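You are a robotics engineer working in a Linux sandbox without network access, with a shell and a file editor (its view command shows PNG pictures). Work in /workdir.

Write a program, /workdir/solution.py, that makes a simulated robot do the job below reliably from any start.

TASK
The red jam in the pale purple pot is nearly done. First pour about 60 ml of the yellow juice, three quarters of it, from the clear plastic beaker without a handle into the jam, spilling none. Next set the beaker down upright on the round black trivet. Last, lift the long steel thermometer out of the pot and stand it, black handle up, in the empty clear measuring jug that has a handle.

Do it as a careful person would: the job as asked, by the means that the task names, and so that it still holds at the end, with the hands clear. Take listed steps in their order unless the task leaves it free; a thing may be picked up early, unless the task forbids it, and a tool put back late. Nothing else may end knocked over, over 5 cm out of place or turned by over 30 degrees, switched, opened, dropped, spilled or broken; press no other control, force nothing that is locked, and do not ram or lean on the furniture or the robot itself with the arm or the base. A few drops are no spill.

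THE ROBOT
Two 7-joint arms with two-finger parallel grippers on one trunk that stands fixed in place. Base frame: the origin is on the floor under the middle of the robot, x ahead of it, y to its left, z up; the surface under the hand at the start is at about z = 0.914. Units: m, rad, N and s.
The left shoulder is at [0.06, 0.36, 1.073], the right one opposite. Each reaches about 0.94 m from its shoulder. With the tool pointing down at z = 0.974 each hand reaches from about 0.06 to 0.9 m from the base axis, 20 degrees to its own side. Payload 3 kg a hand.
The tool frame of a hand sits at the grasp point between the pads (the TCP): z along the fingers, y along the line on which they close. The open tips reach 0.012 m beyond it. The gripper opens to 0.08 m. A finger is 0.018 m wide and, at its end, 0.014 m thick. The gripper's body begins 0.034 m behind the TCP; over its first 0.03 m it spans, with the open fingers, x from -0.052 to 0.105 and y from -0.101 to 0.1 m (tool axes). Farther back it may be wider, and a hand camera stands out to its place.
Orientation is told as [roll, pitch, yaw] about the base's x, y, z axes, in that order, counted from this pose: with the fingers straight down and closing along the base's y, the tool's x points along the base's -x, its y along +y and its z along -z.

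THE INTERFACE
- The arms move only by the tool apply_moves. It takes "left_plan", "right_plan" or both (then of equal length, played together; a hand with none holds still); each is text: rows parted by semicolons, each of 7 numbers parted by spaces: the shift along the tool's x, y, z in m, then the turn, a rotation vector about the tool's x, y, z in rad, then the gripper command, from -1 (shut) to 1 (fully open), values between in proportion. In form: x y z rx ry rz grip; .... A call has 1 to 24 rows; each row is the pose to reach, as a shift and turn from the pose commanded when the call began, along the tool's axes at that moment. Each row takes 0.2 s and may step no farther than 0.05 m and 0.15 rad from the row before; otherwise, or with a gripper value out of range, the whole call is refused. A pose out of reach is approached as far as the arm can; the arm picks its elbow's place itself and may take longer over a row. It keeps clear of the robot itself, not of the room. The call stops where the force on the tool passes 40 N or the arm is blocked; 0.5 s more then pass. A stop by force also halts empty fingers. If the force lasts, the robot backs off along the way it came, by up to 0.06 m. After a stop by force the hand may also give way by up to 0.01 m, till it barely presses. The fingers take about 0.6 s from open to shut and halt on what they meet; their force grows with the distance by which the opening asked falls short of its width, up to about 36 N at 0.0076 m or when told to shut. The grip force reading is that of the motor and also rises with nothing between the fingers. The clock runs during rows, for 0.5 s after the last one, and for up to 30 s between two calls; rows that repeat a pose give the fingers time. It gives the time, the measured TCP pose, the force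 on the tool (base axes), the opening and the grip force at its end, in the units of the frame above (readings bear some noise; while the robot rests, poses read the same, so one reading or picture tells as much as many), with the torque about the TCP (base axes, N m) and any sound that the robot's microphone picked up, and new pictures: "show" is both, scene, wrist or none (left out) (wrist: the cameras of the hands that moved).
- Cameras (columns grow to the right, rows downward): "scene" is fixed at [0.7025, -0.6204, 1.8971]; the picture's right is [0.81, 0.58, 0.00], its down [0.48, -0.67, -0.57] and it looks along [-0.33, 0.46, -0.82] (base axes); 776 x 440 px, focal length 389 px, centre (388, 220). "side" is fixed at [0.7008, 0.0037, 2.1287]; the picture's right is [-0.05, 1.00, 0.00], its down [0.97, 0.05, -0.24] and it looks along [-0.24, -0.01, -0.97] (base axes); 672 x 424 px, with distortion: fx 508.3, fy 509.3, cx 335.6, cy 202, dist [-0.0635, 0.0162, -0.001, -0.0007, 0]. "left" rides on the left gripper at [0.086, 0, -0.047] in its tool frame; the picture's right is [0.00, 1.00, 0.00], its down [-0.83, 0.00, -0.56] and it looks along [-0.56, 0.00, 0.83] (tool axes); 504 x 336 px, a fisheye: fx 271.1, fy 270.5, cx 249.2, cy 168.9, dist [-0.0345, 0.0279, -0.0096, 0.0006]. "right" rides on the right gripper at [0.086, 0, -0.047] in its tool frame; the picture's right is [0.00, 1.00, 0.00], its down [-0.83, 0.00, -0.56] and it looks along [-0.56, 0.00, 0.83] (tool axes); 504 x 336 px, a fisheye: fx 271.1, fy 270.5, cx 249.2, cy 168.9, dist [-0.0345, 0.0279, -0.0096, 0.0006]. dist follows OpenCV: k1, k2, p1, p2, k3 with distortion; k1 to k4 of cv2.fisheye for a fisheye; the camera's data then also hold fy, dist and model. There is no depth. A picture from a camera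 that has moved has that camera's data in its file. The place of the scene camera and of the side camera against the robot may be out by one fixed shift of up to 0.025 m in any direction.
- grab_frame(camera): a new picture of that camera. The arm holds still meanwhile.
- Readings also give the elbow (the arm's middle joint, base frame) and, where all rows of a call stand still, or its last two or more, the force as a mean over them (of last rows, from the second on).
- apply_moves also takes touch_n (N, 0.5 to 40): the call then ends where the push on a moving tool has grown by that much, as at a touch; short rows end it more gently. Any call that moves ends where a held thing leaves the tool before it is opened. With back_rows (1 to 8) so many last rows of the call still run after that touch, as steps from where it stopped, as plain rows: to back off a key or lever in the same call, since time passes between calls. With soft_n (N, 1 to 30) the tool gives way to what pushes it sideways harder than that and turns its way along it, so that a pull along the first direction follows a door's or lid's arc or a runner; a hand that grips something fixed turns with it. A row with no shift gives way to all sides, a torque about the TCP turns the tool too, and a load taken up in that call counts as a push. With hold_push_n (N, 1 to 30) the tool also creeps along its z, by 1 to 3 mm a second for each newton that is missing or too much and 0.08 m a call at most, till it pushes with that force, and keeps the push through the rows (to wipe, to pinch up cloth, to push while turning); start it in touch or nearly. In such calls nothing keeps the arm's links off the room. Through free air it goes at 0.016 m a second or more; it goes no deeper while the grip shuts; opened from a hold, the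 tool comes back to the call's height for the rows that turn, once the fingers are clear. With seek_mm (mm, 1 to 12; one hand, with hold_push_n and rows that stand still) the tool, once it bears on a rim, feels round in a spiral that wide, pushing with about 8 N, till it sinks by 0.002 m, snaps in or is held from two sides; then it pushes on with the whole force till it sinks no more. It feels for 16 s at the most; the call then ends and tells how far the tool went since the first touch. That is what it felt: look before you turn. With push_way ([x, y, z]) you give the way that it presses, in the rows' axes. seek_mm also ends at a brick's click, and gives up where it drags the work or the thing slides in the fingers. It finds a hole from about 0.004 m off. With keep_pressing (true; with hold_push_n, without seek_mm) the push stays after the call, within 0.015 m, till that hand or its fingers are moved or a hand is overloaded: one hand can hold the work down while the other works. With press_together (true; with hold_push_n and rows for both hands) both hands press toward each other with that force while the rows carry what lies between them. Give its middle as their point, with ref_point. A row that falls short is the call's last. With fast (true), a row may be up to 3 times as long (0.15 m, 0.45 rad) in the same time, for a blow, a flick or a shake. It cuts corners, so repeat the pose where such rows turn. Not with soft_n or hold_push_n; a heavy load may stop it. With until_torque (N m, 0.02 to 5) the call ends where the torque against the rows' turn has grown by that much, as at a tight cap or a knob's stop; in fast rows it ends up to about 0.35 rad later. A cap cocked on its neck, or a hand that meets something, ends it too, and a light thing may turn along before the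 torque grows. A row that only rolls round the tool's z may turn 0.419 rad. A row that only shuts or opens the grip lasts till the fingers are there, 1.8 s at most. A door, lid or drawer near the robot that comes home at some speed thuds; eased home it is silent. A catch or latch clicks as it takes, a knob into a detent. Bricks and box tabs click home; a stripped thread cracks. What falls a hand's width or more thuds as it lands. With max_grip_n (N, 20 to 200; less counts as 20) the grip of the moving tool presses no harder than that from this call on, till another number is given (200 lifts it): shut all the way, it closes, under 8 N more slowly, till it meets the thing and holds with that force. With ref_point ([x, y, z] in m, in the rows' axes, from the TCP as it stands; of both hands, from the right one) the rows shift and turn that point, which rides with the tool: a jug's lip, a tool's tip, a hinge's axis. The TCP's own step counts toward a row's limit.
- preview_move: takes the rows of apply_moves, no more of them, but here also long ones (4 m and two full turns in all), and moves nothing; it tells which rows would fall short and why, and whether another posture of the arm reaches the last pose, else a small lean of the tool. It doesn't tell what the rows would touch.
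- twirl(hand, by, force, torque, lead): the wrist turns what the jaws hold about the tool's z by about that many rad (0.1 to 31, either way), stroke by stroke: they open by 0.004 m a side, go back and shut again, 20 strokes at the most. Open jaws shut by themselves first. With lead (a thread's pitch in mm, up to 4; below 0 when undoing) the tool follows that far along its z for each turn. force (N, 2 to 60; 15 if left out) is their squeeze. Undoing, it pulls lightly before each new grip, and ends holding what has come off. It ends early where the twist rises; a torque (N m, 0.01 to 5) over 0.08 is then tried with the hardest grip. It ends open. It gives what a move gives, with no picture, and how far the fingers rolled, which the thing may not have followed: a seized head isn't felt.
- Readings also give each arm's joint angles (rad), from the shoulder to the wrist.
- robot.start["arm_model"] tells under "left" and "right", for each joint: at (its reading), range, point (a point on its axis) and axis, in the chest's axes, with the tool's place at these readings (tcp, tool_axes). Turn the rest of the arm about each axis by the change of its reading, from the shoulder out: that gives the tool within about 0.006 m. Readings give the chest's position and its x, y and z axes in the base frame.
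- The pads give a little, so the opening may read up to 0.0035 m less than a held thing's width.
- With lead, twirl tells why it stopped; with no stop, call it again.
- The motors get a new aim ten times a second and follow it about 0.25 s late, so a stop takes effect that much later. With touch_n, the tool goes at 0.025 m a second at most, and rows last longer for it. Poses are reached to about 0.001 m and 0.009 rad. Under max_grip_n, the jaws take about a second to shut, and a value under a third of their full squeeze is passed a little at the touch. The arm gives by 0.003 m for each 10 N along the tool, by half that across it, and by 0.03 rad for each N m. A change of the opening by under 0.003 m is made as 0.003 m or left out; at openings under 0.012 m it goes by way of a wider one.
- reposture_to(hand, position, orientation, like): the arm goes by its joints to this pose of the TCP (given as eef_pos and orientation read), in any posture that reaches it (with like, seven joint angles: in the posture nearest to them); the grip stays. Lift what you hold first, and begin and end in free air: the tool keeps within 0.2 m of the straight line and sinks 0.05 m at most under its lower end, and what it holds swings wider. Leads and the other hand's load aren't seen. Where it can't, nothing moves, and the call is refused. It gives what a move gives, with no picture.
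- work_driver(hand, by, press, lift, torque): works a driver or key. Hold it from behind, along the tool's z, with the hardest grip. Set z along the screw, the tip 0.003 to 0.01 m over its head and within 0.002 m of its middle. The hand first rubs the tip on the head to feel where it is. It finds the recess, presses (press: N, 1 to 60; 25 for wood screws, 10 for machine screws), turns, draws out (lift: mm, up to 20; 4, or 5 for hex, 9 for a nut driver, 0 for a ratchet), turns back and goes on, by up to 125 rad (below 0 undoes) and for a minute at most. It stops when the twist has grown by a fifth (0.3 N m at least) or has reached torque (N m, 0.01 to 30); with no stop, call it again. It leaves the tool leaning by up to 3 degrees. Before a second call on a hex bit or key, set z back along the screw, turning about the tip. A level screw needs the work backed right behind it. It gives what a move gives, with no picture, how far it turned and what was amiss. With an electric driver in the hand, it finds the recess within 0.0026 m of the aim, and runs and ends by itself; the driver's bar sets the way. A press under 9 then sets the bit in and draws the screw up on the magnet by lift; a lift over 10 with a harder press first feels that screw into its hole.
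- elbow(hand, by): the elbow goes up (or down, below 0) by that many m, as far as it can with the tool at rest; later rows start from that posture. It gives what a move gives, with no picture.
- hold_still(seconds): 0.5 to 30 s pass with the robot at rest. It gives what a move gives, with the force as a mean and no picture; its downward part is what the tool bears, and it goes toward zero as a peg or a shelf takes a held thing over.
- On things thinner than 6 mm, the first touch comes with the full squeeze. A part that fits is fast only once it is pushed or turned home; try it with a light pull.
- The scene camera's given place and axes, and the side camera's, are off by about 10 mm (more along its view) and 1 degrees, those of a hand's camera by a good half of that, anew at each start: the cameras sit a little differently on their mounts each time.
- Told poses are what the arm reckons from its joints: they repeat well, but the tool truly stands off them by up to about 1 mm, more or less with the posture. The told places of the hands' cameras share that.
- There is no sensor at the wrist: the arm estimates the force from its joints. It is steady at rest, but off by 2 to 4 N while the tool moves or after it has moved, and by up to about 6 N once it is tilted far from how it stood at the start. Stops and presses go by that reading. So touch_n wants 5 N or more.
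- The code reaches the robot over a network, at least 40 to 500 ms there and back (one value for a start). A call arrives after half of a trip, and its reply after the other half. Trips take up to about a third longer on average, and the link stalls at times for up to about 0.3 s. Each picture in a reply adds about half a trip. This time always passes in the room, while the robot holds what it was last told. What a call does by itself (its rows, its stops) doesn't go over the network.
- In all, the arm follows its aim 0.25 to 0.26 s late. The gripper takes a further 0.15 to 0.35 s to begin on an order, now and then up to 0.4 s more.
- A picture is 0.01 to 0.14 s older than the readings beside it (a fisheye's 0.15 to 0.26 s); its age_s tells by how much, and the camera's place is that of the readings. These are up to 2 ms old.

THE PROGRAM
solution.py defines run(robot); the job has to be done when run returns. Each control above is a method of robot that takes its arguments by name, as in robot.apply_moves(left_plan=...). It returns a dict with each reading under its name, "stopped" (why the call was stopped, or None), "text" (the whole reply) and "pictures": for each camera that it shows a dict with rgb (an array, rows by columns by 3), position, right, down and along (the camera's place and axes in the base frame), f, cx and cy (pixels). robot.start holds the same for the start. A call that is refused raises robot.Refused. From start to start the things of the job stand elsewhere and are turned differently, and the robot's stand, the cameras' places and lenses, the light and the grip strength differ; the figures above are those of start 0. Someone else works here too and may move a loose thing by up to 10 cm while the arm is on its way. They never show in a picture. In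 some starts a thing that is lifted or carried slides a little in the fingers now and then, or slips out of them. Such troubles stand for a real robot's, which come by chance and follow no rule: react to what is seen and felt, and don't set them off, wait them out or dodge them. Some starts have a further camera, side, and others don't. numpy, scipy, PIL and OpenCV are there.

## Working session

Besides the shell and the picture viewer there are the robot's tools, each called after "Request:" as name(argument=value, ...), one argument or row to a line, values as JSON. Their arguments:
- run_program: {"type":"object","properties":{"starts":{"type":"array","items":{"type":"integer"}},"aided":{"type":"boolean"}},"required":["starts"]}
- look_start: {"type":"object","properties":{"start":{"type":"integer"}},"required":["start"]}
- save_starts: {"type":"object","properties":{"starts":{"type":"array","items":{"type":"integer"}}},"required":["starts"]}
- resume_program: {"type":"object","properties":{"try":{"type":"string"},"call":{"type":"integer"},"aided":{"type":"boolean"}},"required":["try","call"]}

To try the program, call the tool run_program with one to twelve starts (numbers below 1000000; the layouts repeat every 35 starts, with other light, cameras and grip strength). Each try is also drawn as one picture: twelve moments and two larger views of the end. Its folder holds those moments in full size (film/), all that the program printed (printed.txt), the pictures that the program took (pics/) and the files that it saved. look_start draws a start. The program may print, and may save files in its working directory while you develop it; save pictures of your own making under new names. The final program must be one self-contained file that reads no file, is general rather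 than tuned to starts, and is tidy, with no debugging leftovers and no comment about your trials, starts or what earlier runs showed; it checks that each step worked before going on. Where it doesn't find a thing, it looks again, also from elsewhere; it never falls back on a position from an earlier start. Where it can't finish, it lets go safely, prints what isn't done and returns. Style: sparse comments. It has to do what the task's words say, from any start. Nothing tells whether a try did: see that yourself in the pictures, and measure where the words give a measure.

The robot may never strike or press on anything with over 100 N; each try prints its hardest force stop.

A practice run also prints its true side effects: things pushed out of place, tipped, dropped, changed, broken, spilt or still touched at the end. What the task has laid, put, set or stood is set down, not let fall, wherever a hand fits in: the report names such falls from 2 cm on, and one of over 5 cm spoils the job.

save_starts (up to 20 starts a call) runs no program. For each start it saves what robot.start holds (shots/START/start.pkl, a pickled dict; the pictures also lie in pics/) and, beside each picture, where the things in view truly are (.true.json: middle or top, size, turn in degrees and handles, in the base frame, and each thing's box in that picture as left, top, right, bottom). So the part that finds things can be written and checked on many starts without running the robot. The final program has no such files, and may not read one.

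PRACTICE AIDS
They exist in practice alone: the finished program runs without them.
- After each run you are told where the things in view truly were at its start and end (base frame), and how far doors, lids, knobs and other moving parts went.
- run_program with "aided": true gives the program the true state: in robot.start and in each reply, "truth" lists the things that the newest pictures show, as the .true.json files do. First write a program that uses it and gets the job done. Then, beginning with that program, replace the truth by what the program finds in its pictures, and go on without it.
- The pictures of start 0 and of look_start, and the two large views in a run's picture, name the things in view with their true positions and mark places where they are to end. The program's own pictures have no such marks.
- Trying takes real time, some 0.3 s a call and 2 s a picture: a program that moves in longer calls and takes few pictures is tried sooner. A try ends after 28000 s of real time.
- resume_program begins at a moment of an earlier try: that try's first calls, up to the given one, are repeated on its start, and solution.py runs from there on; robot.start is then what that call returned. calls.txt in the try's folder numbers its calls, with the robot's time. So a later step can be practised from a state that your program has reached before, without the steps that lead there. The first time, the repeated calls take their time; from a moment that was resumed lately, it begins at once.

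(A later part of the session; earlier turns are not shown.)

```bash
cd /workdir && sed -n 460,870p solution.py
```

```text
        self.room.drums[self.name] = (place + UP * self.height, self.reach)

    def search(self, views, near=None, lowest=FINGER_ROW):
        if near is None:
            return find_round(views, self.circles, np.array([self.room.edge + 0.19, 0, self.level]), (0.19, 0.73), lowest)
        return find_round(views, self.circles, at_height(near, self.level), (0.13, 0.13), lowest)

    def find(self, views, near=None, lowest=FINGER_ROW):
        place, score = self.search(views, near, lowest)
        seen = score > self.sure * (0.6 if apart(place, self.place) < 0.008 else 1)
        if seen:
            self.put(place)
        return seen

    def stays(self, views, within):
        return apart(self.search(views, self.place, LAST_ROW)[0], self.place) < within


def rim_scores(views, feature, pot, shape, flank):
    """For each degree of bearing round the pot: how the points of shape (outward, sideways, up) stand out from both flanks."""
    points = pot + np.einsum("aij,kj->aki", turn(UP * np.arange(360)[:, None] * DEG), shape)
    score = 0
    for v in views:
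        value, ok = v.sample(feature(v), points)
        value = np.where(ok & (v.project(points)[..., 1] < FINGER_ROW), value, np.nan)
        lead = value - np.maximum(np.roll(value, flank, 0), np.roll(value, -flank, 0))
        score = score + np.clip(np.nan_to_num(lead), -0.1, 0.7).mean(1)
    return np.convolve(np.r_[score[-7:], score, score[:7]], np.hanning(15) / 7, "valid")


def handle_loop():
    """The middle line of the thermometer's black loop in its own frame: across, through and along the plate."""
    t = np.linspace(0, np.pi / 2, 7)[1:]
    half = np.r_[np.linspace([0.0133, 0.1], [0.0161, 0.1253], 8),
                 np.c_[0.0161 * np.abs(np.cos(t)) ** 0.83, 0.1253 + 0.013 * np.sin(t) ** 0.83]]
    across, along = np.r_[half, half[-2::-1] * [-1, 1]].T
    return np.c_[across, 0 * across, along]


def handle_block():
    return np.array([[a, 0, h] for a in (-0.011, 0, 0.011) for h in (0.07, 0.078, 0.086)])


def clipped_on(pot, way):
    """The thermometer's pose when it hangs on the rim at that bearing."""
    F = turn(UP * (way - np.pi / 2)) @ turn([-CLIP_LEAN, 0, 0])
    return pot + heading(way) * CLIP_RADIUS + 0.002 * F[:, 0] + UP * CLIP_HEIGHT, F


def find_clipped(views, pot):
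    """The thermometer on the pot's rim: its plate hides the pale rim, its black handle stands above."""
    rim = [[r, t, z] for r, z in ((0.134, 0.121), (0.131, 0.116)) for t in np.linspace(-0.014, 0.014, 5)]
    middle, F = clipped_on(np.zeros(3), 0)
    handle = middle + np.r_[handle_loop()[::3], handle_block()] @ F.T
    score = rim_scores(views, dimness, pot, rim, 22) + 1.5 * rim_scores(views, darkness, pot, handle, 17)
    return clipped_on(pot, score.argmax() * DEG), score.max()


SPATULA = np.linspace([0.09, 0, 0.085], [0.185, 0, 0.192], 12)


def find_spatula(views, pot):
    """The bearing at which the spatula's white handle sticks out of the pot, and how clearly it shows."""
    score = rim_scores(views, blueness, pot, SPATULA, 7)
    return score.argmax() * DEG, score.max()


def fit_handle(views, pose):
    """Refines the thermometer's pose by its loop. Gives it and the share of the loop that each view shows there."""
    def moved(x):
        F = pose[1] @ turn(x[3:])
        return pose[0] + pose[1] @ (x[:3] + GRIP_HEIGHT * UP) - GRIP_HEIGHT * F[:, 2], F

    def outline(v, x):
        middle, F = moved(x)
        return tube_outline(v, middle + handle_loop() @ F.T, LOOP_RADIUS)

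    x, shares = fit_edges([(v, darkness(v), outline) for v in views], [0.004, 0.003, 0.002, 0.02, 0.02, 0.05], (8, 5, 3, 2), 0.12)
    return moved(x), shares


def find_leaning(views, jug, floor=0.038, rim=0.046, step=0.004):
    """The thermometer standing in the jug, its foot within radius `floor` and its plate leaning on radius `rim`.
    Gives its pose and the share of its loop that each view shows there."""
    feet = level_grid((0, 0), (floor, floor), step, JUG_FLOOR).reshape(-1, 3)
    feet = feet[np.hypot(feet[:, 0], feet[:, 1]) <= floor]
    up = unit([rim, 0, JUG_HEIGHT] - feet)
    across = unit(up * up[:, 1:2] - [0, 1, 0])
    axes = np.stack([across, np.cross(up, across), up], -1)
    black = np.r_[handle_loop()[::2], handle_block()[::2]]
    beside = np.array([[a, 0, h] for a in (-0.028, 0, 0.028) for h in (0.108, 0.122)])
    points = feet[:, None] + np.einsum("nij,kj->nki", axes, np.r_[black, beside] + FOOT_DEPTH * UP)
    ways = turn(UP * np.arange(0, 2 * np.pi, step / (rim + 0.1))[:, None])
    images, scores = [cv2.GaussianBlur(darkness(v), (0, 0), 1.5) for v in views], np.zeros((len(ways), len(feet)))
    for way, score in zip(ways, scores):
        for v, image in zip(views, images):
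            dark, ok = v.sample(image, jug + points @ way.T)
            lead = np.percentile(dark[:, :len(black)], 25, axis=1) - dark[:, len(black):].mean(1)
            score += np.clip(lead, 0, 1.2) * ok.all(1)
    fits = []
    for k, i in zip(*np.unravel_index(np.argsort(-scores.ravel())[:24:4], scores.shape)):
        fits.append(fit_handle(views, (jug + ways[k] @ (feet[i] + FOOT_DEPTH * up[i]), ways[k] @ axes[i])))
    return max(fits, key=lambda fit: sum(fit[1]))


class Chain:
    """Kinematics of one arm, for many postures at once."""

    def __init__(self, model, chest):
        self.q0 = np.array(model["at"])
        self.low, self.high = np.array(model["range"]).T
        self.point = P = np.array(model["point"]) + chest
        self.axis = A = unit(model["axis"])
        self.tcp = np.array(model["tcp"]) + chest
        self.tool = Rotation.from_matrix(np.array(model["tool_axes"]).T).as_matrix()
        self.cross = [np.cross(np.eye(3), a) for a in A]
        back = np.sign((P[3] - P[4]) @ A[4]) * A[4]
        balls = [(2, P[2], 0.08), (2, (P[1] + P[2]) / 2, 0.075), (3, P[3], 0.09)]
        balls += [(4, P[4] + back * s, 0.065) for s in (0.08, 0.16, 0.24, 0.32)]
        balls += [(4, P[4] + back * s + A[5] * k, 0.055) for s in (0, 0.08, 0.16) for k in (-0.07, 0.07)]
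        balls += [(5, P[5], 0.065), (5, (P[5] + self.tcp - 0.21 * self.tool[:, 2]) / 2, 0.065)]
        self.links, self.radii = [b[:2] for b in balls], np.array([b[2] for b in balls])

    def forward(self, q):
        R, t = np.tile(np.eye(3), (len(q), 1, 1)), np.zeros((len(q), 3))
        frames, points, axes = [], [], []
        for i, K in enumerate(self.cross):
            points.append(R @ self.point[i] + t)
            axes.append(R @ self.axis[i])
            a = (q[:, i] - self.q0[i])[:, None, None]
            R = R @ (np.eye(3) + np.sin(a) * K + (1 - np.cos(a)) * (K @ K))
            t = points[-1] - R @ self.point[i]
            frames.append((R, t))
        p, axes = R @ self.tcp + t, np.stack(axes, 2)
        J = np.concatenate([np.cross(axes, p[:, :, None] - np.stack(points, 2), axis=1), 0.25 * axes], 1)
        return p, R @ self.tool, J, frames

    def body(self, frames):
        return np.stack([frames[i][0] @ c + frames[i][1] for i, c in self.links], 1)

    def track(self, q, p, R, rounds=3):
        """Moves the postures q on to nearby poses; gives the postures, the misses and the links' balls."""
        for k in range(rounds + 1):
            at, axes, J, frames = self.forward(q)
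            miss = np.concatenate([p - at, 0.25 * rotvec(R @ axes.transpose(0, 2, 1))], 1)
            if k == rounds:
                return q, np.linalg.norm(miss, axis=1), self.body(frames)
            solver = J.transpose(0, 2, 1) @ np.linalg.inv(J @ J.transpose(0, 2, 1) + 2e-4 * np.eye(6))
            away = 0.15 * (np.maximum(self.low + 0.3 - q, 0) - np.maximum(q - self.high + 0.3, 0))
            step = away + (solver @ (miss - (J @ away[..., None])[..., 0])[..., None])[..., 0]
            q = np.clip(q + np.clip(step, -0.3, 0.3), self.low, self.high)

    def slack(self, q):
        return np.minimum(np.minimum(q - self.low, self.high - q).min(-1), q[..., 3] - 0.55)


class Room:
    """What the arms keep clear of: drums (middle of the top, radius), rods (two ends, radius), counter and cupboard."""

    def __init__(self):
        self.edge, self.level = 0.24, TOP
        self.drums, self.rods = {}, {}

    def gap(self, points, radii, skip=()):
        x, y, z = np.moveaxis(points, -1, 0)
        gaps = np.maximum(z - self.level, self.edge - 0.04 - x)
        gaps = np.minimum(gaps, np.maximum(self.edge + CLUTTER_BACK - x, z - TOP - CLUTTER_UP))
        gaps = np.minimum(gaps, np.maximum(self.edge + CUPBOARD_BACK - x, TOP + CUPBOARD_UP - z))
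        gaps = np.minimum(gaps, SIDE_LIMIT - np.abs(y))
        for name, (top, radius) in self.drums.items():
            if name not in skip:
                out, over = np.hypot(x - top[0], y - top[1]) - radius, z - top[2]
                gaps = np.minimum(gaps, np.hypot(np.maximum(out, 0), np.maximum(over, 0)) + np.minimum(np.maximum(out, over), 0))
        for name, (a, b, radius) in self.rods.items():
            if name not in skip:
                s = np.clip((points - a) @ (b - a) / ((b - a) @ (b - a) + 1e-9), 0, 1)
                gaps = np.minimum(gaps, np.linalg.norm(points - a - s[..., None] * (b - a), axis=-1) - radius)
        return (gaps - radii).min(-1)


def crowding(gap):
    return np.where(gap < LEAST_GAP, BARRED, 0) + 250 * np.maximum(0.045 - gap, 0) ** 2


def yaw_and_lean(R):
    """Splits an orientation into a turn about the vertical and a lean in the turned frame."""
    x, y, z, w = Rotation.from_matrix(R @ DOWN).as_quat()
    yaw = 2 * np.arctan2(z, w)
    return yaw, rotvec(turn(-UP * yaw) @ R @ DOWN)


def between(a, b, s):
    """Poses on the straight way from a to b."""
    s = np.asarray(s)[..., None]
    return a[0] + (b[0] - a[0]) * s, turn(rotvec(b[1] @ a[1].swapaxes(-1, -2)) * s) @ a[1]


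def eased(poses, step, spin, ramp):
    """Cuts the way through the poses into the rows of one or more calls, each of which starts and ends gently."""
    effort = [max(np.linalg.norm(b[0] - a[0]) / step, np.linalg.norm(rotvec(b[1] @ a[1].T)) / spin) + 1e-6
              for a, b in zip(poses, poses[1:])]
    run = np.r_[0, np.cumsum(effort)]
    speeds = [np.minimum(np.minimum(np.arange(n) + 1, n - np.arange(n)) / ramp, 1) for n in range(1, 25)]
    calls = int(run[-1] / speeds[-1].sum()) + 1
    shares = np.cumsum(np.tile(next(s for s in speeds if calls * s.sum() > run[-1]), calls))
    legs = np.interp(shares * run[-1] / shares[-1], run, np.arange(len(run))) * (1 - 1e-9)
    return [[between(poses[int(s)], poses[int(s) + 1], s % 1) for s in part] for part in legs.reshape(calls, -1)]


class Arm:
    def __init__(self, robot, side, room):
        self.robot, self.side, self.room = robot, side, room
        self.sign = 1 if side == "left" else -1
        self.chain = Chain(robot.start["arm_model"][side], np.array(robot.start["chest position"]))
        self.fix, self.other, self.variety = np.zeros(6), None, 0.0
        self.grip, self.held, self.load = 1.0, None, []
        self.read(robot.start)
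        self.p, self.R = self.at, self.axes

    def read(self, reply):
        self.reply = reply
        self.at = np.array(reply[self.side + "_eef_pos"], float)
        self.axes = Rotation.from_euler("xyz", reply[self.side + "_orientation"]).as_matrix() @ DOWN
        self.width = reply[self.side + "_grip_width"]
        self.joints = np.array(reply[self.side + "_joint angles"], float)

    def check_load(self):
        if self.held and self.width < 0.001:
            place = self.at + self.axes @ self.held[0]
            self.held, self.load = None, []
            raise Slipped(self, place)

    def hold(self, held, balls):
        """Notes a thing in the hand by its pose in the tool frame and the balls that cover it in its own."""
        self.held, self.load = held, [(*(held[0] + held[1] @ b[:3]), b[3]) for b in balls]

    def carrying(self, place, axes):
        """The hand's pose that brings the held thing to that pose."""
        return chained((place, axes), inverse(self.held))

    def release(self, width):
        self.held, self.load = None, []
        self.jaws(width)

    def hand(self):
        """Balls (x, y, z, radius) that cover the hand, in the tool frame."""
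        balls = [(0, y, -0.064, 0.033) for y in (-0.075, -0.045, -0.015, 0.015, 0.045, 0.075)]
        balls += [(-0.028, 0, -0.062, 0.03), (0.087, 0, -0.053, 0.026), (0.06, 0, -0.09, 0.025)]
        balls += [(0, 0, -0.125, 0.062), (0, 0, -0.17, 0.056), (0, 0, -0.225, 0.058)]
        for s in (-1, 1):
            balls += [(0, s * (self.width / 2 + 0.007), 0.002, 0.012), (0, s * (self.width / 2 + 0.015), -0.02, 0.014)]
        return balls

    def note_other(self):
        other = self.other
        elbow, wrist = other.chain.body(other.chain.forward(other.joints[None])[3])[0][[2, -2]]
        palm, camera = (other.at + other.axes @ c for c in ([0, 0, -0.06], CAMERA_AT))
        self.room.rods.update(forearm=(elbow, wrist, 0.12), wrist=(wrist, palm, 0.11), camera=(palm, camera, 0.04))

    def hand_gap(self, p, R, skip=(), loaded=True):
        balls = np.array(self.hand() + (self.load if loaded else []))
        return self.room.gap(p[..., None, :] + np.einsum("...ij,kj->...ki", R, balls[:, :3]), balls[:, 3], skip)

    def ways(self, goal, n):
        """Candidate ways from here to the goal pose, n poses each."""
        a, b = self.p, goal[0]
        shoulder = self.chain.point[0]
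        (yaw0, lean0), (yaw1, lean1) = yaw_and_lean(self.R), yaw_and_lean(goal[1])
        swing = bearing(b - shoulder) - bearing(a - shoulder)
        spins = wrap(yaw1 - yaw0) + np.array([0, -2 * np.pi, 2 * np.pi])
        middle = (self.chain.low[6] + self.chain.high[6]) / 2
        off = np.abs(self.joints[6] + self.sign * (spins - swing) - middle)
        spins = spins[off < max(3.4, off.min() + 0.01)]
        across = heading(bearing(b - a) + np.pi / 2)
        corners = [(a + (b - a) / 3, a + (b - a) * 2 / 3)]
        for z in sorted({max(a[2], b[2], h) for h in (0, 1.2, 1.28, 1.36, 1.42)}):
            c, d = at_height(a, z), at_height(b, z)
            corners += [(c, d)] + [(c, (c + d) / 2 + across * s) for s in (-0.2, -0.1, 0.1, 0.2) if z < 1.3]
            corners += [(c - [0.12, 0, 0], d - [0.12, 0, 0]), ((c + d) / 2, d)]
        corners += [((a + b) / 2 + across * s, b - goal[1][:, 2] * 0.1) for s in (-0.15, 0, 0.15)]
        s = np.arange(1, n + 1) / n
        lines = []
        for c, d in corners:
            points = np.array([a, c, d, b])
            run = np.r_[0, np.cumsum(np.linalg.norm(np.diff(points, axis=0), axis=1) + 0.01)]
            p = np.stack([np.interp(np.r_[0, s] * run[-1], run, points[:, k]) for k in range(3)], 1)
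            for _ in range(4 if self.held else 1):
                p[1:-1] = (p[:-2] + 2 * p[1:-1] + p[2:]) / 4
            lines.append((p[1:], run[-1]))
        for spin in spins:
            for begin, end in ((0, 1), (0.25, 0.75), (0, 0.5), (0.5, 1)):
                t = np.clip((s - begin) / (end - begin), 0, 1)[:, None]
                R = turn(UP * (yaw0 + spin * t)) @ turn(lean0 + (lean1 - lean0) * t) @ DOWN
                for p, length in lines:
                    yield p, R, length + 0.08 * abs(spin) + 0.03 * (end - begin < 1)

    def choose(self, options, costs=0.0, near=(), keep=24, empty=0):
        """The best of the options, each a list of poses: a free way to the first, then straight on through the rest.
        Things named in `near` may be touched after the first pose; the last `empty` poses are without the load.
        Gives the option's number and the way to its first pose."""
        self.note_other()
        P, R = (np.array([[pose[k] for pose in poses[:1] + poses] for poses in options])[:, :, None] for k in (0, 1))
        legs = between((P[:, :-1], R[:, :-1]), (P[:, 1:], R[:, 1:]), [0.25, 0.5, 0.75, 1])
        P, R = (part.reshape(len(options), -1, *part.shape[3:])[:, 3:] for part in legs)
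        gaps = [self.hand_gap(P[:, k], R[:, k], near, k < P.shape[1] - 4 * empty) for k in range(P.shape[1])]
        costs = crowding(np.min(gaps, 0)) + costs + self.variety * np.random.random(len(options))
        order = [i for i in np.argsort(costs) if costs[i] < BARRED / 2][:6 * keep]
        for k in range(0, len(order), keep):
            found = self.best_way([(i, P[i], R[i], costs[i]) for i in order[k:k + keep]], max(12, 300 // len(options)))
            if found:
                return found
        raise NoWay("the %s arm has no free way" % self.side)

    def best_way(self, tails, each, n=24):
        """Plays the most promising ways through with the arm's model, then has the robot confirm the best."""
        ease = np.maximum(LEAST_GAP + 0.03 - self.hand_gap(self.p, self.R), 0) * np.maximum(1 - np.arange(n) / 5, 0)
        picks = []
        for i, tail_p, tail_R, tail_cost in tails:
            p, R, cost = (np.array(part) for part in zip(*self.ways((tail_p[0], tail_R[0]), n)))
            cost = cost + tail_cost + crowding((self.hand_gap(p, R) + ease).min(1))
            picks += [(i, np.r_[p[k], tail_p], np.r_[R[k], tail_R], cost[k]) for k in np.argsort(cost)[:each]]
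        index, p, R, cost = (np.array(part) for part in zip(*picks))
        q, slack, miss, gap = np.tile(self.joints, (len(p), 1)), 9.0, 0.0, 9.0
        for k in range(p.shape[1]):
            q, off, body = self.chain.track(q, p[:, k], R[:, k])
            settle = max(1 - k / 6, 0)
            slack, miss = np.minimum(slack, self.chain.slack(q) + 0.3 * settle), np.maximum(miss, off)
            gap = np.minimum(gap, self.room.gap(body, self.chain.radii) + 0.05 * settle)
        cost = cost + crowding(gap - 0.005) + BARRED * (miss > 0.008) + 5 * np.maximum(0.4 - slack, 0) ** 2 + 2 * (slack < 0.06)
        for _ in range(40):
            k = cost.argmin()
            if cost[k] > BARRED / 2:
                break
            if self.reaches(p[k], R[k]):
                return index[k], list(zip(p[k, :n], R[k, :n]))
            cost = cost + np.exp(-np.linalg.norm(R - R[k], axis=(2, 3)).max(1) - 10 * np.linalg.norm(p - p[k], axis=2).max(1))
            cost[k] = np.inf
        return None

    def rows(self, poses):
        rows, spin = [], np.zeros(3)
        for p, R in poses:
            short = rotvec(self.R.T @ R)
            spin = min((short, short - 2 * np.pi * unit(short + 1e-12)), key=lambda v: np.linalg.norm(v - spin))
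            rows.append(np.r_[self.R.T @ (p - self.p), spin, self.grip])
        return {self.side + "_plan": "; ".join(" ".join("%.5f" % v for v in row) for row in rows)}

    def reaches(self, p, R):
        some = np.unique(np.linspace(1, len(p) - 1, 24).round().astype(int))
        try:
            return "fall short" not in self.robot.preview_move(**self.rows(zip(p[some], R[some])))["text"]
        except self.robot.Refused:
            return False

    def follow(self, poses, step=None, spin=None, tries=3, **options):
        """Goes through the poses, more gently with a load; tells whether the hand got to the end."""
        pace = (0.024, 0.09, 4) if self.held else (0.04, 0.13, 2)
        parts = eased([(self.p, self.R)] + list(poses), step or pace[0], spin or pace[1], pace[2])
        for k, rows in enumerate(parts):
            try:
                self.read(self.robot.apply_moves(**self.rows(rows), **options))
            except self.robot.Refused:
                # A call that breaks off may have moved the hand: go on from where it is.
                self.rest(0.5)
                self.p, self.R = self.at, self.axes
                done = np.argmin([np.linalg.norm(p - self.p) + 0.2 * np.linalg.norm(R - self.R) for p, R in rows])
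                return tries > 0 and self.follow(sum(parts[k + 1:], rows[done:]), step, spin, tries - 1, **options)
            short = self.reply["stopped"] or "out of reach" in self.reply["text"] or np.linalg.norm(self.at - rows[-1][0]) > 0.015
            self.p, self.R = (self.at, self.axes) if short else rows[-1]
            if "left the tool" in str(self.reply["stopped"]):
                self.rest(1.0)
            self.check_load()
            if short:
                return False
        return True

    def go(self, p, R=None, **options):
        return self.follow([(p, self.R if R is None else R)], **options)

    def travel(self, options, costs=0.0, **limits):
        """Goes to the first pose of the best option and gives that option's number."""
        for _ in range(3):
            i, way = self.choose(options, costs, **limits)
            if self.follow(way):
                return i
        raise Trouble("the %s arm was stopped on its way" % self.side)

    def insist(self, call):
        """Repeats a call that goes nowhere till the robot accepts it."""
        for k in range(5):
            try:
                return call(k)
            except self.robot.Refused as refusal:
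                reason = refusal
        raise Trouble(str(reason))

    def raise_elbow(self):
        self.read(self.insist(lambda k: self.robot.elbow(hand=self.side, by=0.25)))

    def jaws(self, width):
        self.grip = float(np.clip(width / 0.04 - 1, -1, 1))
        self.read(self.insist(lambda k: self.robot.apply_moves(**self.rows([(self.p, self.R)]))))

    def rest(self, seconds):
        self.read(self.insist(lambda k: self.robot.hold_still(seconds=0.5 if k else seconds)))
        self.check_load()

    def look(self, seconds=0.5):
        self.rest(seconds)
        return View(self.insist(lambda k: self.robot.grab_frame(camera=self.side))["pictures"][self.side], self.fix)
```

```bash
cd /workdir && sed -n 870,1330p solution.py
```

```text
def pinched(sign):
    """The beaker's pose in the tool frame when the fingers pinch its wall; its x points to them."""
    slant = turn([0, np.arctan(BEAKER_FLARE), 0])
    R = slant @ np.array([[0.0, sign, 0.0], [sign, 0.0, 0.0], [0.0, 0.0, -1.0]])
    return inverse((np.array([PINCH_RADIUS, 0, PINCH_HEIGHT]), R))


def flat_place(felt):
    """Where the beaker's faceted wall is flat, from the openings felt at some places round it."""
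    places = np.linspace(-PINCH_RANGE, PINCH_RANGE, 113)
    misfits = [(BEAKER_WALL + BEAKER_RIDGE * np.abs(np.sin(BEAKER_FACETS * (at - places) / 2)) - width) ** 2 for at, width in felt]
    return places[np.argmin((1 + np.arange(len(felt))) @ misfits)]


def tipped(lip, way, lean):
    """The beaker's pose when it leans that way with its lip at, or while nothing flows above, the given point."""
    axes = turn(UP * (way + np.pi)) @ turn([0, -lean, 0])
    lift = BEAKER_HEIGHT * max(np.cos(lean + 6 * DEG) - np.cos(72 * DEG), 0)
    return lip + UP * lift - axes @ [-beaker_radius(BEAKER_HEIGHT), 0, BEAKER_HEIGHT], axes


def from_above(height, distance):
    return lambda place: [[view_pose(place + UP * height, distance, yaw, 86)] for yaw in range(-150, 151, 30)]


ASIDE = (0.42, 0.46, 1.31, -75, 50)
BEAKER_BALLS = np.array([(*p, 0.009) for h in (0.008, 0.094) for p in ring(UP * h, beaker_radius(h) - 0.004, 8)]
                        + [(0, 0, h, 0.038) for h in (0.038, 0.064)])
THERMOMETER_BALLS = np.array([(a, 0.004, h, 0.014) for a in (-0.016, 0.016) for h in np.linspace(-0.152, 0.06, 9)])


class Job:
    def __init__(self, robot):
        room = self.room = Room()
        self.left, self.right = Arm(robot, "left", room), Arm(robot, "right", room)
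        self.left.other, self.right.other = self.right, self.left
        self.pot = Round(room, "pot", POT_CIRCLES, POT_REACH, POT_HEIGHT, 0.22)
        self.beaker = Round(room, "beaker", beaker_circles(JUICE_ML), 0.045, BEAKER_HEIGHT, 0.2)
        self.trivet = Round(room, "trivet", TRIVET_CIRCLES, TRIVET_RADIUS, TRIVET_HEIGHT, 0.25)
        self.jug = Round(room, "jug", JUG_CIRCLES, JUG_REACH, JUG_HEIGHT, 0.33)
        self.thermometer, self.spatula, self.grasp = None, None, None
        self.juice, self.start = JUICE_ML, None

    def look_from(self, arm, x, y, z, yaw, dip):
        arm.travel([[(np.array([x, arm.sign * y, z]), view_pose(np.zeros(3), 0, arm.sign * yaw, dip)[1])]])
        return arm.look()

    def survey(self):
        room, views = self.room, {"left": [], "right": []}
        room.level = TOP + 0.336
        for arm in (self.left, self.right):
            arm.go(np.array([min(arm.p[0], 0.45), arm.p[1], 1.34]))
        outer = [(0.42, 0.48, 1.31, 0, 76), ASIDE]
        inner = [(0.45, 0.14, 1.33, 0, 72), (0.42, 0.2, 1.33, 60, 62)]
        for arm, stops in ((self.left, outer[::-1]), (self.right, inner + outer), (self.left, inner)):
            views[arm.side] += [self.look_from(arm, *stop) for stop in stops]
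        for arm in (self.left, self.right):
            arm.fix = find_mount(views[arm.side])
        views = views["left"] + views["right"]
        room.edge = find_edge(views)
        for thing in (self.pot, self.beaker, self.trivet, self.jug):
            thing.put(thing.search(views)[0])
        if not self.note_pot(views):
            self.find_pot()
        room.level = TOP

    def note_pot(self, views):
        """Finds the pot and what stands in it."""
        if not self.pot.find(views, self.pot.place, LAST_ROW):
            return False
        way, score = find_spatula(views, self.pot.place)
        if self.spatula is None or score > 0.35:
            self.spatula = way
        self.room.rods["spatula"] = (*(self.pot.place + SPATULA[[2, -1]] @ turn(UP * self.spatula).T), 0.02)
        pose, score = find_clipped(views, self.pot.place)
        if score > 1:
            self.note_thermometer(pose)
        return score > 1

    def note_thermometer(self, pose):
        self.thermometer = middle, F = pose
        self.room.rods["thermometer"] = (middle - 0.06 * F[:, 2], middle + 0.145 * F[:, 2], 0.036)

    def note_beaker(self, place):
        self.beaker.level = TOP + TRIVET_HEIGHT * (apart(place, self.trivet.place) < TRIVET_RADIUS)
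        self.beaker.circles = beaker_circles(self.juice)
        self.beaker.put(at_height(place, self.beaker.level))

    def find_pot(self):
        arm = self.right
        for yaws in ((0, 60), (-60, 120), (30, -30)):
            views = []
            for yaw in yaws:
                arm.travel([[view_pose(self.pot.place + UP * 0.12, d, yaw + off, dip)]
                            for d in (0.42, 0.48) for off in (0, -20, 20) for dip in (60, 75)])
                views.append(arm.look())
            if self.note_pot(views) or self.pot.find(views) and self.note_pot(views):
                self.look_from(arm, *ASIDE)
                return
        raise Trouble("the pot with the thermometer wasn't found")

    def sight(self, arm, thing, poses, lowest=FINGER_ROW, **travel):
        """Goes to one of poses(place) and finds the thing from there; follows it if it stands elsewhere."""
        guess = thing.place
        others = list(ring(guess, 0.1, 4)) + [np.array([self.room.edge + x, arm.sign * y, thing.level])
                                              for x in (0.12, 0.25) for y in (0.2, 0.4, 0.58)]
        for _ in range(14):
            try:
                i = arm.travel(poses(guess), **travel)
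                views = [arm.look()]
            except NoWay:
                views = []
            if views and (thing.find(views, guess, lowest) or thing.find(views, None, lowest)):
                if apart(thing.place, guess) < 0.012:
                    return i
                guess = thing.place
            elif others:
                guess = others.pop(0)
            else:
                break
        raise Trouble("the %s wasn't found" % thing.name)

    def pinch(self, way):
        """The hand's pose for pinching the beaker's wall on that side."""
        return chained((self.beaker.place, turn(UP * way)), inverse(pinched(self.left.sign)))

    def seat_pinch(self, way):
        """Shuts the fingers on the wall, trying along it till the pads lie flat: from a ridge the beaker could snap aside."""
        arm, felt, off = self.left, [], 0.0
        arm.jaws(0)
        while 0.0032 + 0.0001 * len(felt) < arm.width < 0.009 and len(felt) < 5:
            felt.append((off, arm.width))
            off = flat_place(felt)
            arm.jaws(0.02)
            arm.go(*self.pinch(way + off), step=0.005, spin=0.07)
            arm.jaws(0)
        return 0.001 < arm.width < 0.009

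    def take_beaker(self):
        arm, beaker, ways = self.left, self.beaker, np.arange(0, 360, 15) * DEG
        for _ in range(5):
            arm.jaws(PINCH_GAP)
            self.sight(arm, beaker, from_above(0.03, 0.25))
            self.note_beaker(beaker.place)
            options = []
            for way in ways:
                p, R = self.pinch(way)
                options.append([(p - 0.06 * R[:, 2], R), (p, R), self.pinch(way - PINCH_RANGE), self.pinch(way + PINCH_RANGE), (p + UP * 0.06, R)])
            i = arm.travel(options, 0.3 * np.maximum(np.cos(ways), 0), near=("beaker",))
            if not beaker.stays([arm.look()], 0.006):
                continue
            if arm.go(*options[i][1], step=0.005, touch_n=8) and beaker.stays([arm.look()], 0.008):
                if self.seat_pinch(ways[i]):
                    arm.hold(pinched(arm.sign), BEAKER_BALLS)
                    del self.room.drums["beaker"]
                    arm.go(arm.p + UP * 0.06, step=0.012)
                    return
                arm.jaws(PINCH_GAP)
            arm.go(arm.p - 0.06 * arm.R[:, 2], step=0.015)
        raise Trouble("the beaker couldn't be grasped")

    def read_juice(self, doubt):
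        """Measures the juice in the held beaker, and notes how the beaker lies in the fingers."""
        arm, readings = self.left, []
        for _ in range(3):
            ml, held, share = gauge(arm.look(1.0), (arm.at, arm.axes), pinched(arm.sign), self.juice, doubt)
            if share > 0.4:
                readings.append(ml)
                arm.hold(held, BEAKER_BALLS)
                if share > 0.5 and abs(ml - self.juice) < 4:
                    break
        if readings:
            self.juice = np.median(readings)

    def tip(self, spout, lean, spin=0.06):
        arm = self.left
        leans = np.linspace(np.arccos((arm.R @ arm.held[1])[2, 2]), lean, 7)[1:]
        if not arm.follow([arm.carrying(*tipped(*spout, a)) for a in leans], spin=spin):
            raise Trouble("the beaker couldn't be tipped")

    def over_pot(self):
        """Brings the beaker over the jam, as upright as the arm's reach allows, and leans it, not yet pouring.
        Gives the point for its lip with the way it leans, and the lean at which it came."""
        arm, pot = self.left, self.pot
        plans = [(shift + UP * h, way, lean) for way in np.arange(0, 360, 15) * DEG for lean in CARRY_LEANS
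                 for shift in [np.zeros(3), *ring(np.zeros(3), 0.035, 6)] for h in (0.06, 0.085, 0.12)]
        for _ in range(4):
            towards = bearing(arm.chain.point[0] - pot.place)
            spatula = np.linspace(0.025, 0.12, 10)[:, None] * heading(self.spatula)
            costs = [4 * p[2] + 4 * np.hypot(*p[:2]) + 0.1 * (1 - np.cos(way - towards)) + 1.5 * lean ** 2
                     + 15 * max(0.045 - apart(p + 0.02 * heading(way), spatula.T).min(), 0) for p, way, lean in plans]
            rim = pot.place + UP * POT_HEIGHT
            options = [[arm.carrying(*tipped(rim + p, way, a)) for a in (lean, READ_LEAN, 65 * DEG, 85 * DEG)] for p, way, lean in plans]
            p, way, lean = plans[arm.travel(options, costs, keep=120)]
            spout = rim + p, way
            self.tip(spout, READ_LEAN)
            views = [arm.look(), arm.other.look()]
            if pot.stays(views, 0.012):
                return spout, lean
            self.tip(spout, lean)
            if not self.note_pot(views):
                arm.travel(self.uprights(self.beaker.place, 0.05))
                self.find_pot()
        raise Trouble("the pot doesn't stay in its place")

    def measure_out(self, spout):
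        """Tips the beaker to the lean at which a quarter of the juice stays, reads the rest and corrects it."""
        self.read_juice(20)
        self.start = self.start or self.juice
        keep, bias, spare = self.start * (1 - POUR_SHARE), 0.0, 0.5
        for _ in range(5):
            if self.juice < keep + 5:
                break
            last = tip_angle(keep + spare) + bias
            self.tip(spout, tip_angle(self.juice) + bias - 7 * DEG)
            self.tip(spout, last, 0.015)
            self.juice = keep + spare
            self.left.rest(2.5)
            self.tip(spout, 52 * DEG)
            self.read_juice(20)
            bias, spare = np.clip(last - tip_angle(self.juice), -5 * DEG, 5 * DEG), 2
        if abs(self.juice - keep) > 10:
            print("The amount isn't right: %.0f ml were poured." % (self.start - self.juice))

    def pour(self):
        if not self.left.held:
            self.take_beaker()
        spout, lean = self.over_pot()
        try:
            self.measure_out(spout)
        finally:
            if self.left.held:
                self.tip(spout, lean)

    def lower(self, arm, pose, over, under):
        """Lowers the held thing till it bears on something; tells whether it did so within that much of the pose."""
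        arm.go(*raised(pose, over), step=0.01, touch_n=8)
        for push in (5, 7):
            if arm.go(*raised(pose, -under), step=0.002, touch_n=push):
                return False
            if arm.at[2] - pose[0][2] < 0.005:
                break
        return arm.at[2] - pose[0][2] < over

    def uprights(self, place, height):
        poses = [self.left.carrying(place + UP * height, turn(UP * way)) for way in np.arange(0, 360, 20) * DEG]
        return [[raised(pose, 0.07), raised(pose, 0.012)] for pose in poses]

    def leave_beaker(self, place):
        arm = self.left
        arm.release(PINCH_GAP)
        arm.go(arm.p - 0.07 * arm.R[:, 2], step=0.015)
        self.note_beaker(place)

    def set_beaker_down(self):
        arm, beaker, trivet = self.left, self.beaker, self.trivet
        for _ in range(4):
            if not arm.held:
                self.take_beaker()
            i = self.sight(arm, trivet, lambda p: self.uprights(p, TRIVET_HEIGHT), LAST_ROW, near=("trivet",))
            self.read_juice(1)
            above, near = self.uprights(trivet.place, TRIVET_HEIGHT)[i]
            if not self.lower(arm, raised(near, -0.012), 0.025, 0.02):
                arm.go(*above, step=0.015)
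                continue
            self.leave_beaker(trivet.place)
            self.sight(arm, beaker, from_above(0.03, 0.25))
            if trivet.find([arm.look()], trivet.place) and apart(beaker.place, trivet.place) < 0.04:
                self.park(arm)
                return
        raise Trouble("the beaker doesn't stand on the trivet")

    def inspect_thermometer(self):
        """Looks at the thermometer on the rim from two sides and fits its handle."""
        arm, views = self.right, []
        middle, F = self.thermometer
        angles = [(yaw, dip) for yaw in range(-120, 121, 15) for dip in (30, 45, 60)]
        for side in (-30, 30):
            costs = [abs(wrap(2 * ((yaw - side) * DEG - bearing(F[:, 1])))) + 0.01 * abs(dip - 40) for yaw, dip in angles]
            arm.travel([[view_pose(middle + 0.1 * F[:, 2], 0.24, *angle)] for angle in angles], costs, keep=30)
            views.append(arm.look())
        if not self.note_pot(views):
            self.find_pot()
            return False
        # After a slip the clip may hold it higher than before.
        fits = [fit_handle(views, raised(self.thermometer, h)) for h in ((0, 0.012, 0.024, 0.036) if self.grasp else (0,))]
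        pose, shares = max(fits, key=lambda fit: sum(fit[1]))
        self.note_thermometer(pose)
        return min(shares) > 0.3 and max(shares) > 0.5

    def take_thermometer(self):
        arm = self.right
        slants = [(slant * DEG, way) for slant in (50, 60, 70, 80, 90) for way in (1, -1)]
        for _ in range(5):
            arm.jaws(0.08)
            if not self.inspect_thermometer():
                continue
            middle, F = self.thermometer
            _, out, up = F.T
            options = []
            for slant, way in slants:
                x, z = up * np.sin(slant) + way * out * np.cos(slant), way * out * np.sin(slant) - up * np.cos(slant)
                p, R = middle + GRIP_HEIGHT * up - 0.002 * z, np.stack([x, np.cross(z, x), z], 1)
                options.append([(p - 0.06 * z, R), (p, R), (p + 0.055 * up, R),
                                (at_height(p - 0.09 * out, TOP + 0.431), turn(np.cross(up, UP)) @ R)])
            costs = [0.23 * abs(slant - 60 * DEG) + 0.1 * (way < 0) for slant, way in slants]
            before, grasp, drawn, lifted = options[arm.travel(options, costs, near=("thermometer",))]
            pose, shares = fit_handle([arm.look()], self.thermometer)
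            if shares[0] < 0.3 or np.linalg.norm(pose[0] - middle + GRIP_HEIGHT * (pose[1][:, 2] - up)) > 0.007:
                continue
            if arm.go(*grasp, step=0.005, touch_n=7):
                arm.jaws(0)
                if 0.03 < arm.width < 0.046:
                    self.grasp = grasp, drawn, lifted
                    self.feel_thermometer()
                    if arm.go(*drawn, step=0.008):
                        out_of_pot = arm.go(*lifted)
                        del self.room.rods["thermometer"]
                        if not out_of_pot:
                            raise Trouble("the thermometer doesn't come out of the pot")
                        return
                    arm.go(*grasp, step=0.004, touch_n=10)
                arm.release(0.08)
            arm.go(*before, step=0.01)
        raise Trouble("the thermometer couldn't be grasped")

    def clip_back(self):
        arm, (grasp, drawn, lifted) = self.right, self.grasp
        arm.travel([[lifted]])
        arm.go(*drawn, touch_n=10)
        arm.go(*grasp, step=0.003, touch_n=15)
        arm.release(0.08)
        arm.go(arm.p - 0.06 * arm.R[:, 2], step=0.01)
        self.note_thermometer(self.thermometer)

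    def feel_thermometer(self):
        """Notes how the thermometer hangs in the hand: its loop tapers, so the opening tells how far it has slid."""
        middle, F = chained(inverse(self.grasp[0]), self.thermometer)
        slid = np.interp(self.right.width, [0.0354, 0.0362, 0.0385, 0.0407], [0.018, 0.011, 0, -0.012])
        self.right.hold((middle + slid * F[:, 2], F), THERMOMETER_BALLS)

    def hanging(self, foot, yaw, lean):
        """The hand's pose with the thermometer's foot there, its face towards yaw and its handle leaning that way."""
        axes = turn(UP * (yaw + np.pi / 2)) @ turn([lean, 0, 0])
        return self.right.carrying(foot + FOOT_DEPTH * axes[:, 2], axes)

    def facing_jug(self, place):
        """Poses from which the camera sees the jug past the held thermometer, which hangs as straight as that allows."""
        F, options = self.right.held[1], []
        lean = np.clip(np.arccos(-F[2, 2]) - 62 * DEG, 0, 15 * DEG) * np.sign(F[2, 1])
        for yaw in np.arange(0, 360, 15) * DEG:
            for height in (0.41, 0.46):
                R = self.hanging(place, yaw, -lean)[1]
                ray = R @ CAMERA_AXES @ [0, -0.15, 1]
                options.append([(place + UP * 0.07 + ray * height / ray[2] - R @ CAMERA_AT, R)])
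        return options

    def stand_in_jug(self, shift):
        """Lowers the thermometer into the jug, `shift` beside its middle, leans it on the rim and lets go."""
        arm, yaws, options = self.right, np.arange(0, 360, 15) * DEG, []
        self.feel_thermometer()
        for yaw in yaws:
            poses = [self.hanging(self.jug.place + UP * (JUG_FLOOR + height) + (shift + ahead) * heading(yaw), yaw, lean * DEG)
                     for height, ahead, lean in ((JUG_HEIGHT + 0.04, 0, 0), (0.1, 0, 0), (0.035, 0.028, 7.3))]
            # The open fingers go a little lower before they draw back, to pass under the tie on the loop.
            p, R = raised(poses[-1], -0.047)
            back = -0.06 * unit(R[:, 2] * [1, 1, 0])
            options.append(poses + [(p, R), (p + back, R), (p + 2 * back + UP * 0.04, R)])
        above, inside, leaning, low, *away = options[arm.travel(options, 0.15 * np.abs(np.cos(yaws)), near=("jug",), empty=3)]
        if arm.go(*inside, step=0.005, touch_n=7) and arm.go(*leaning, step=0.015) and self.lower(arm, raised(leaning, -0.035), 0.03, 0.045):
            arm.release(0.05)
            if arm.p[2] > low[0][2]:
                arm.go(*low, step=0.005)
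            arm.jaws(0.08)
            arm.follow(away, 0.01)
            self.room.rods["standing"] = (at_height(low[0], TOP + 0.12), low[0] + UP * 0.04, 0.05)
            return True
        arm.follow([inside, above] if arm.p[2] < inside[0][2] else [above], 0.015)
        return False

    def in_jug(self):
        """Checks that the black handle stands over the jug."""
        arm, jug = self.right, self.jug
        for yaw in (None, 0, -60, 60):
            if yaw is not None:
                arm.travel([[view_pose(jug.place + UP * 0.26, 0.26, yaw + off, dip)] for off in (0, -20, 20) for dip in (35, 50)])
            pose, shares = find_leaning([arm.look()], jug.place)
            if shares[0] > 0.4:
                self.note_thermometer(pose)
                return True
        return False

    def stand_thermometer(self):
        arm, jug = self.right, self.jug
        if arm.held:
            self.clip_back()
        elif "standing" in self.room.rods and self.in_jug():
            return self.park(arm)
        self.sight(arm, jug, from_above(0.07, 0.3))
        self.take_thermometer()
        for shift in (0, 0, 0.025, -0.025):
            self.sight(arm, jug, self.facing_jug, 200)
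            if self.stand_in_jug(shift):
                if not self.in_jug():
                    raise Trouble("the thermometer isn't seen standing in the jug")
                return self.park(arm)
        raise Trouble("the thermometer couldn't be lowered into the jug")

    def park(self, arm):
        places = [np.array([0.36, 0.5, 1.33]) if arm is self.left else at_height(arm.p - 0.05 * arm.R[:, 2], 1.35)]
        places += [np.array([0.33, arm.sign * y, 1.36]) for y in (0.2, 0.35)]
        arm.travel([[(p, DOWN if k or arm is self.left else arm.R)] for k, p in enumerate(places)], [0, 1, 1])
        if arm is self.left:
            arm.raise_elbow()

    def attempt(self, step):
        """Does the step, beginning it anew if it goes wrong."""
        for _ in range(2):
            try:
                return step()
            except Slipped as slip:
                slip.arm.go(slip.arm.p + UP * 0.05, step=0.015)
                if slip.arm is self.left:
                    self.note_beaker(slip.place)
            except (Trouble, ValueError) as trouble:
                print("Trying again: %s." % trouble)
                for arm in (self.left, self.right):
                    arm.raise_elbow()
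                    arm.variety += 0.2
        return step()

    def put_back(self):
        """Sets down what the hands still hold: the beaker where it stood or on the trivet, the thermometer on the pot's rim."""
        arm, places = self.left, [self.beaker.place, self.trivet.place + UP * TRIVET_HEIGHT]
        if arm.held:
            options = [option for place in places for option in self.uprights(place, 0)]
            i = arm.travel(options, near=("trivet",))
            self.lower(arm, raised(options[i][1], -0.012), 0.04, 0.02)
            self.leave_beaker(places[2 * i // len(options)])
            self.park(arm)
        if self.right.held:
            self.clip_back()


def run(robot):
    job = Job(robot)
    steps = [("finding the things", job.survey), ("pouring the juice", job.pour),
             ("setting the beaker on the trivet", job.set_beaker_down), ("standing the thermometer in the jug", job.stand_thermometer)]
    for k, (_, step) in enumerate(steps):
        try:
            job.attempt(step)
        except (Trouble, ValueError) as trouble:
            print("Not done: %s (%s)." % (", ".join(name for name, _ in steps[k:]), trouble))
            try:
                job.attempt(job.put_back)
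            except Trouble as trouble:
                print("What the hand holds couldn't be set down (%s)." % trouble)
            return
    print("Done; about %.0f of %.0f ml of juice were poured." % (job.start - job.juice, job.start))
```

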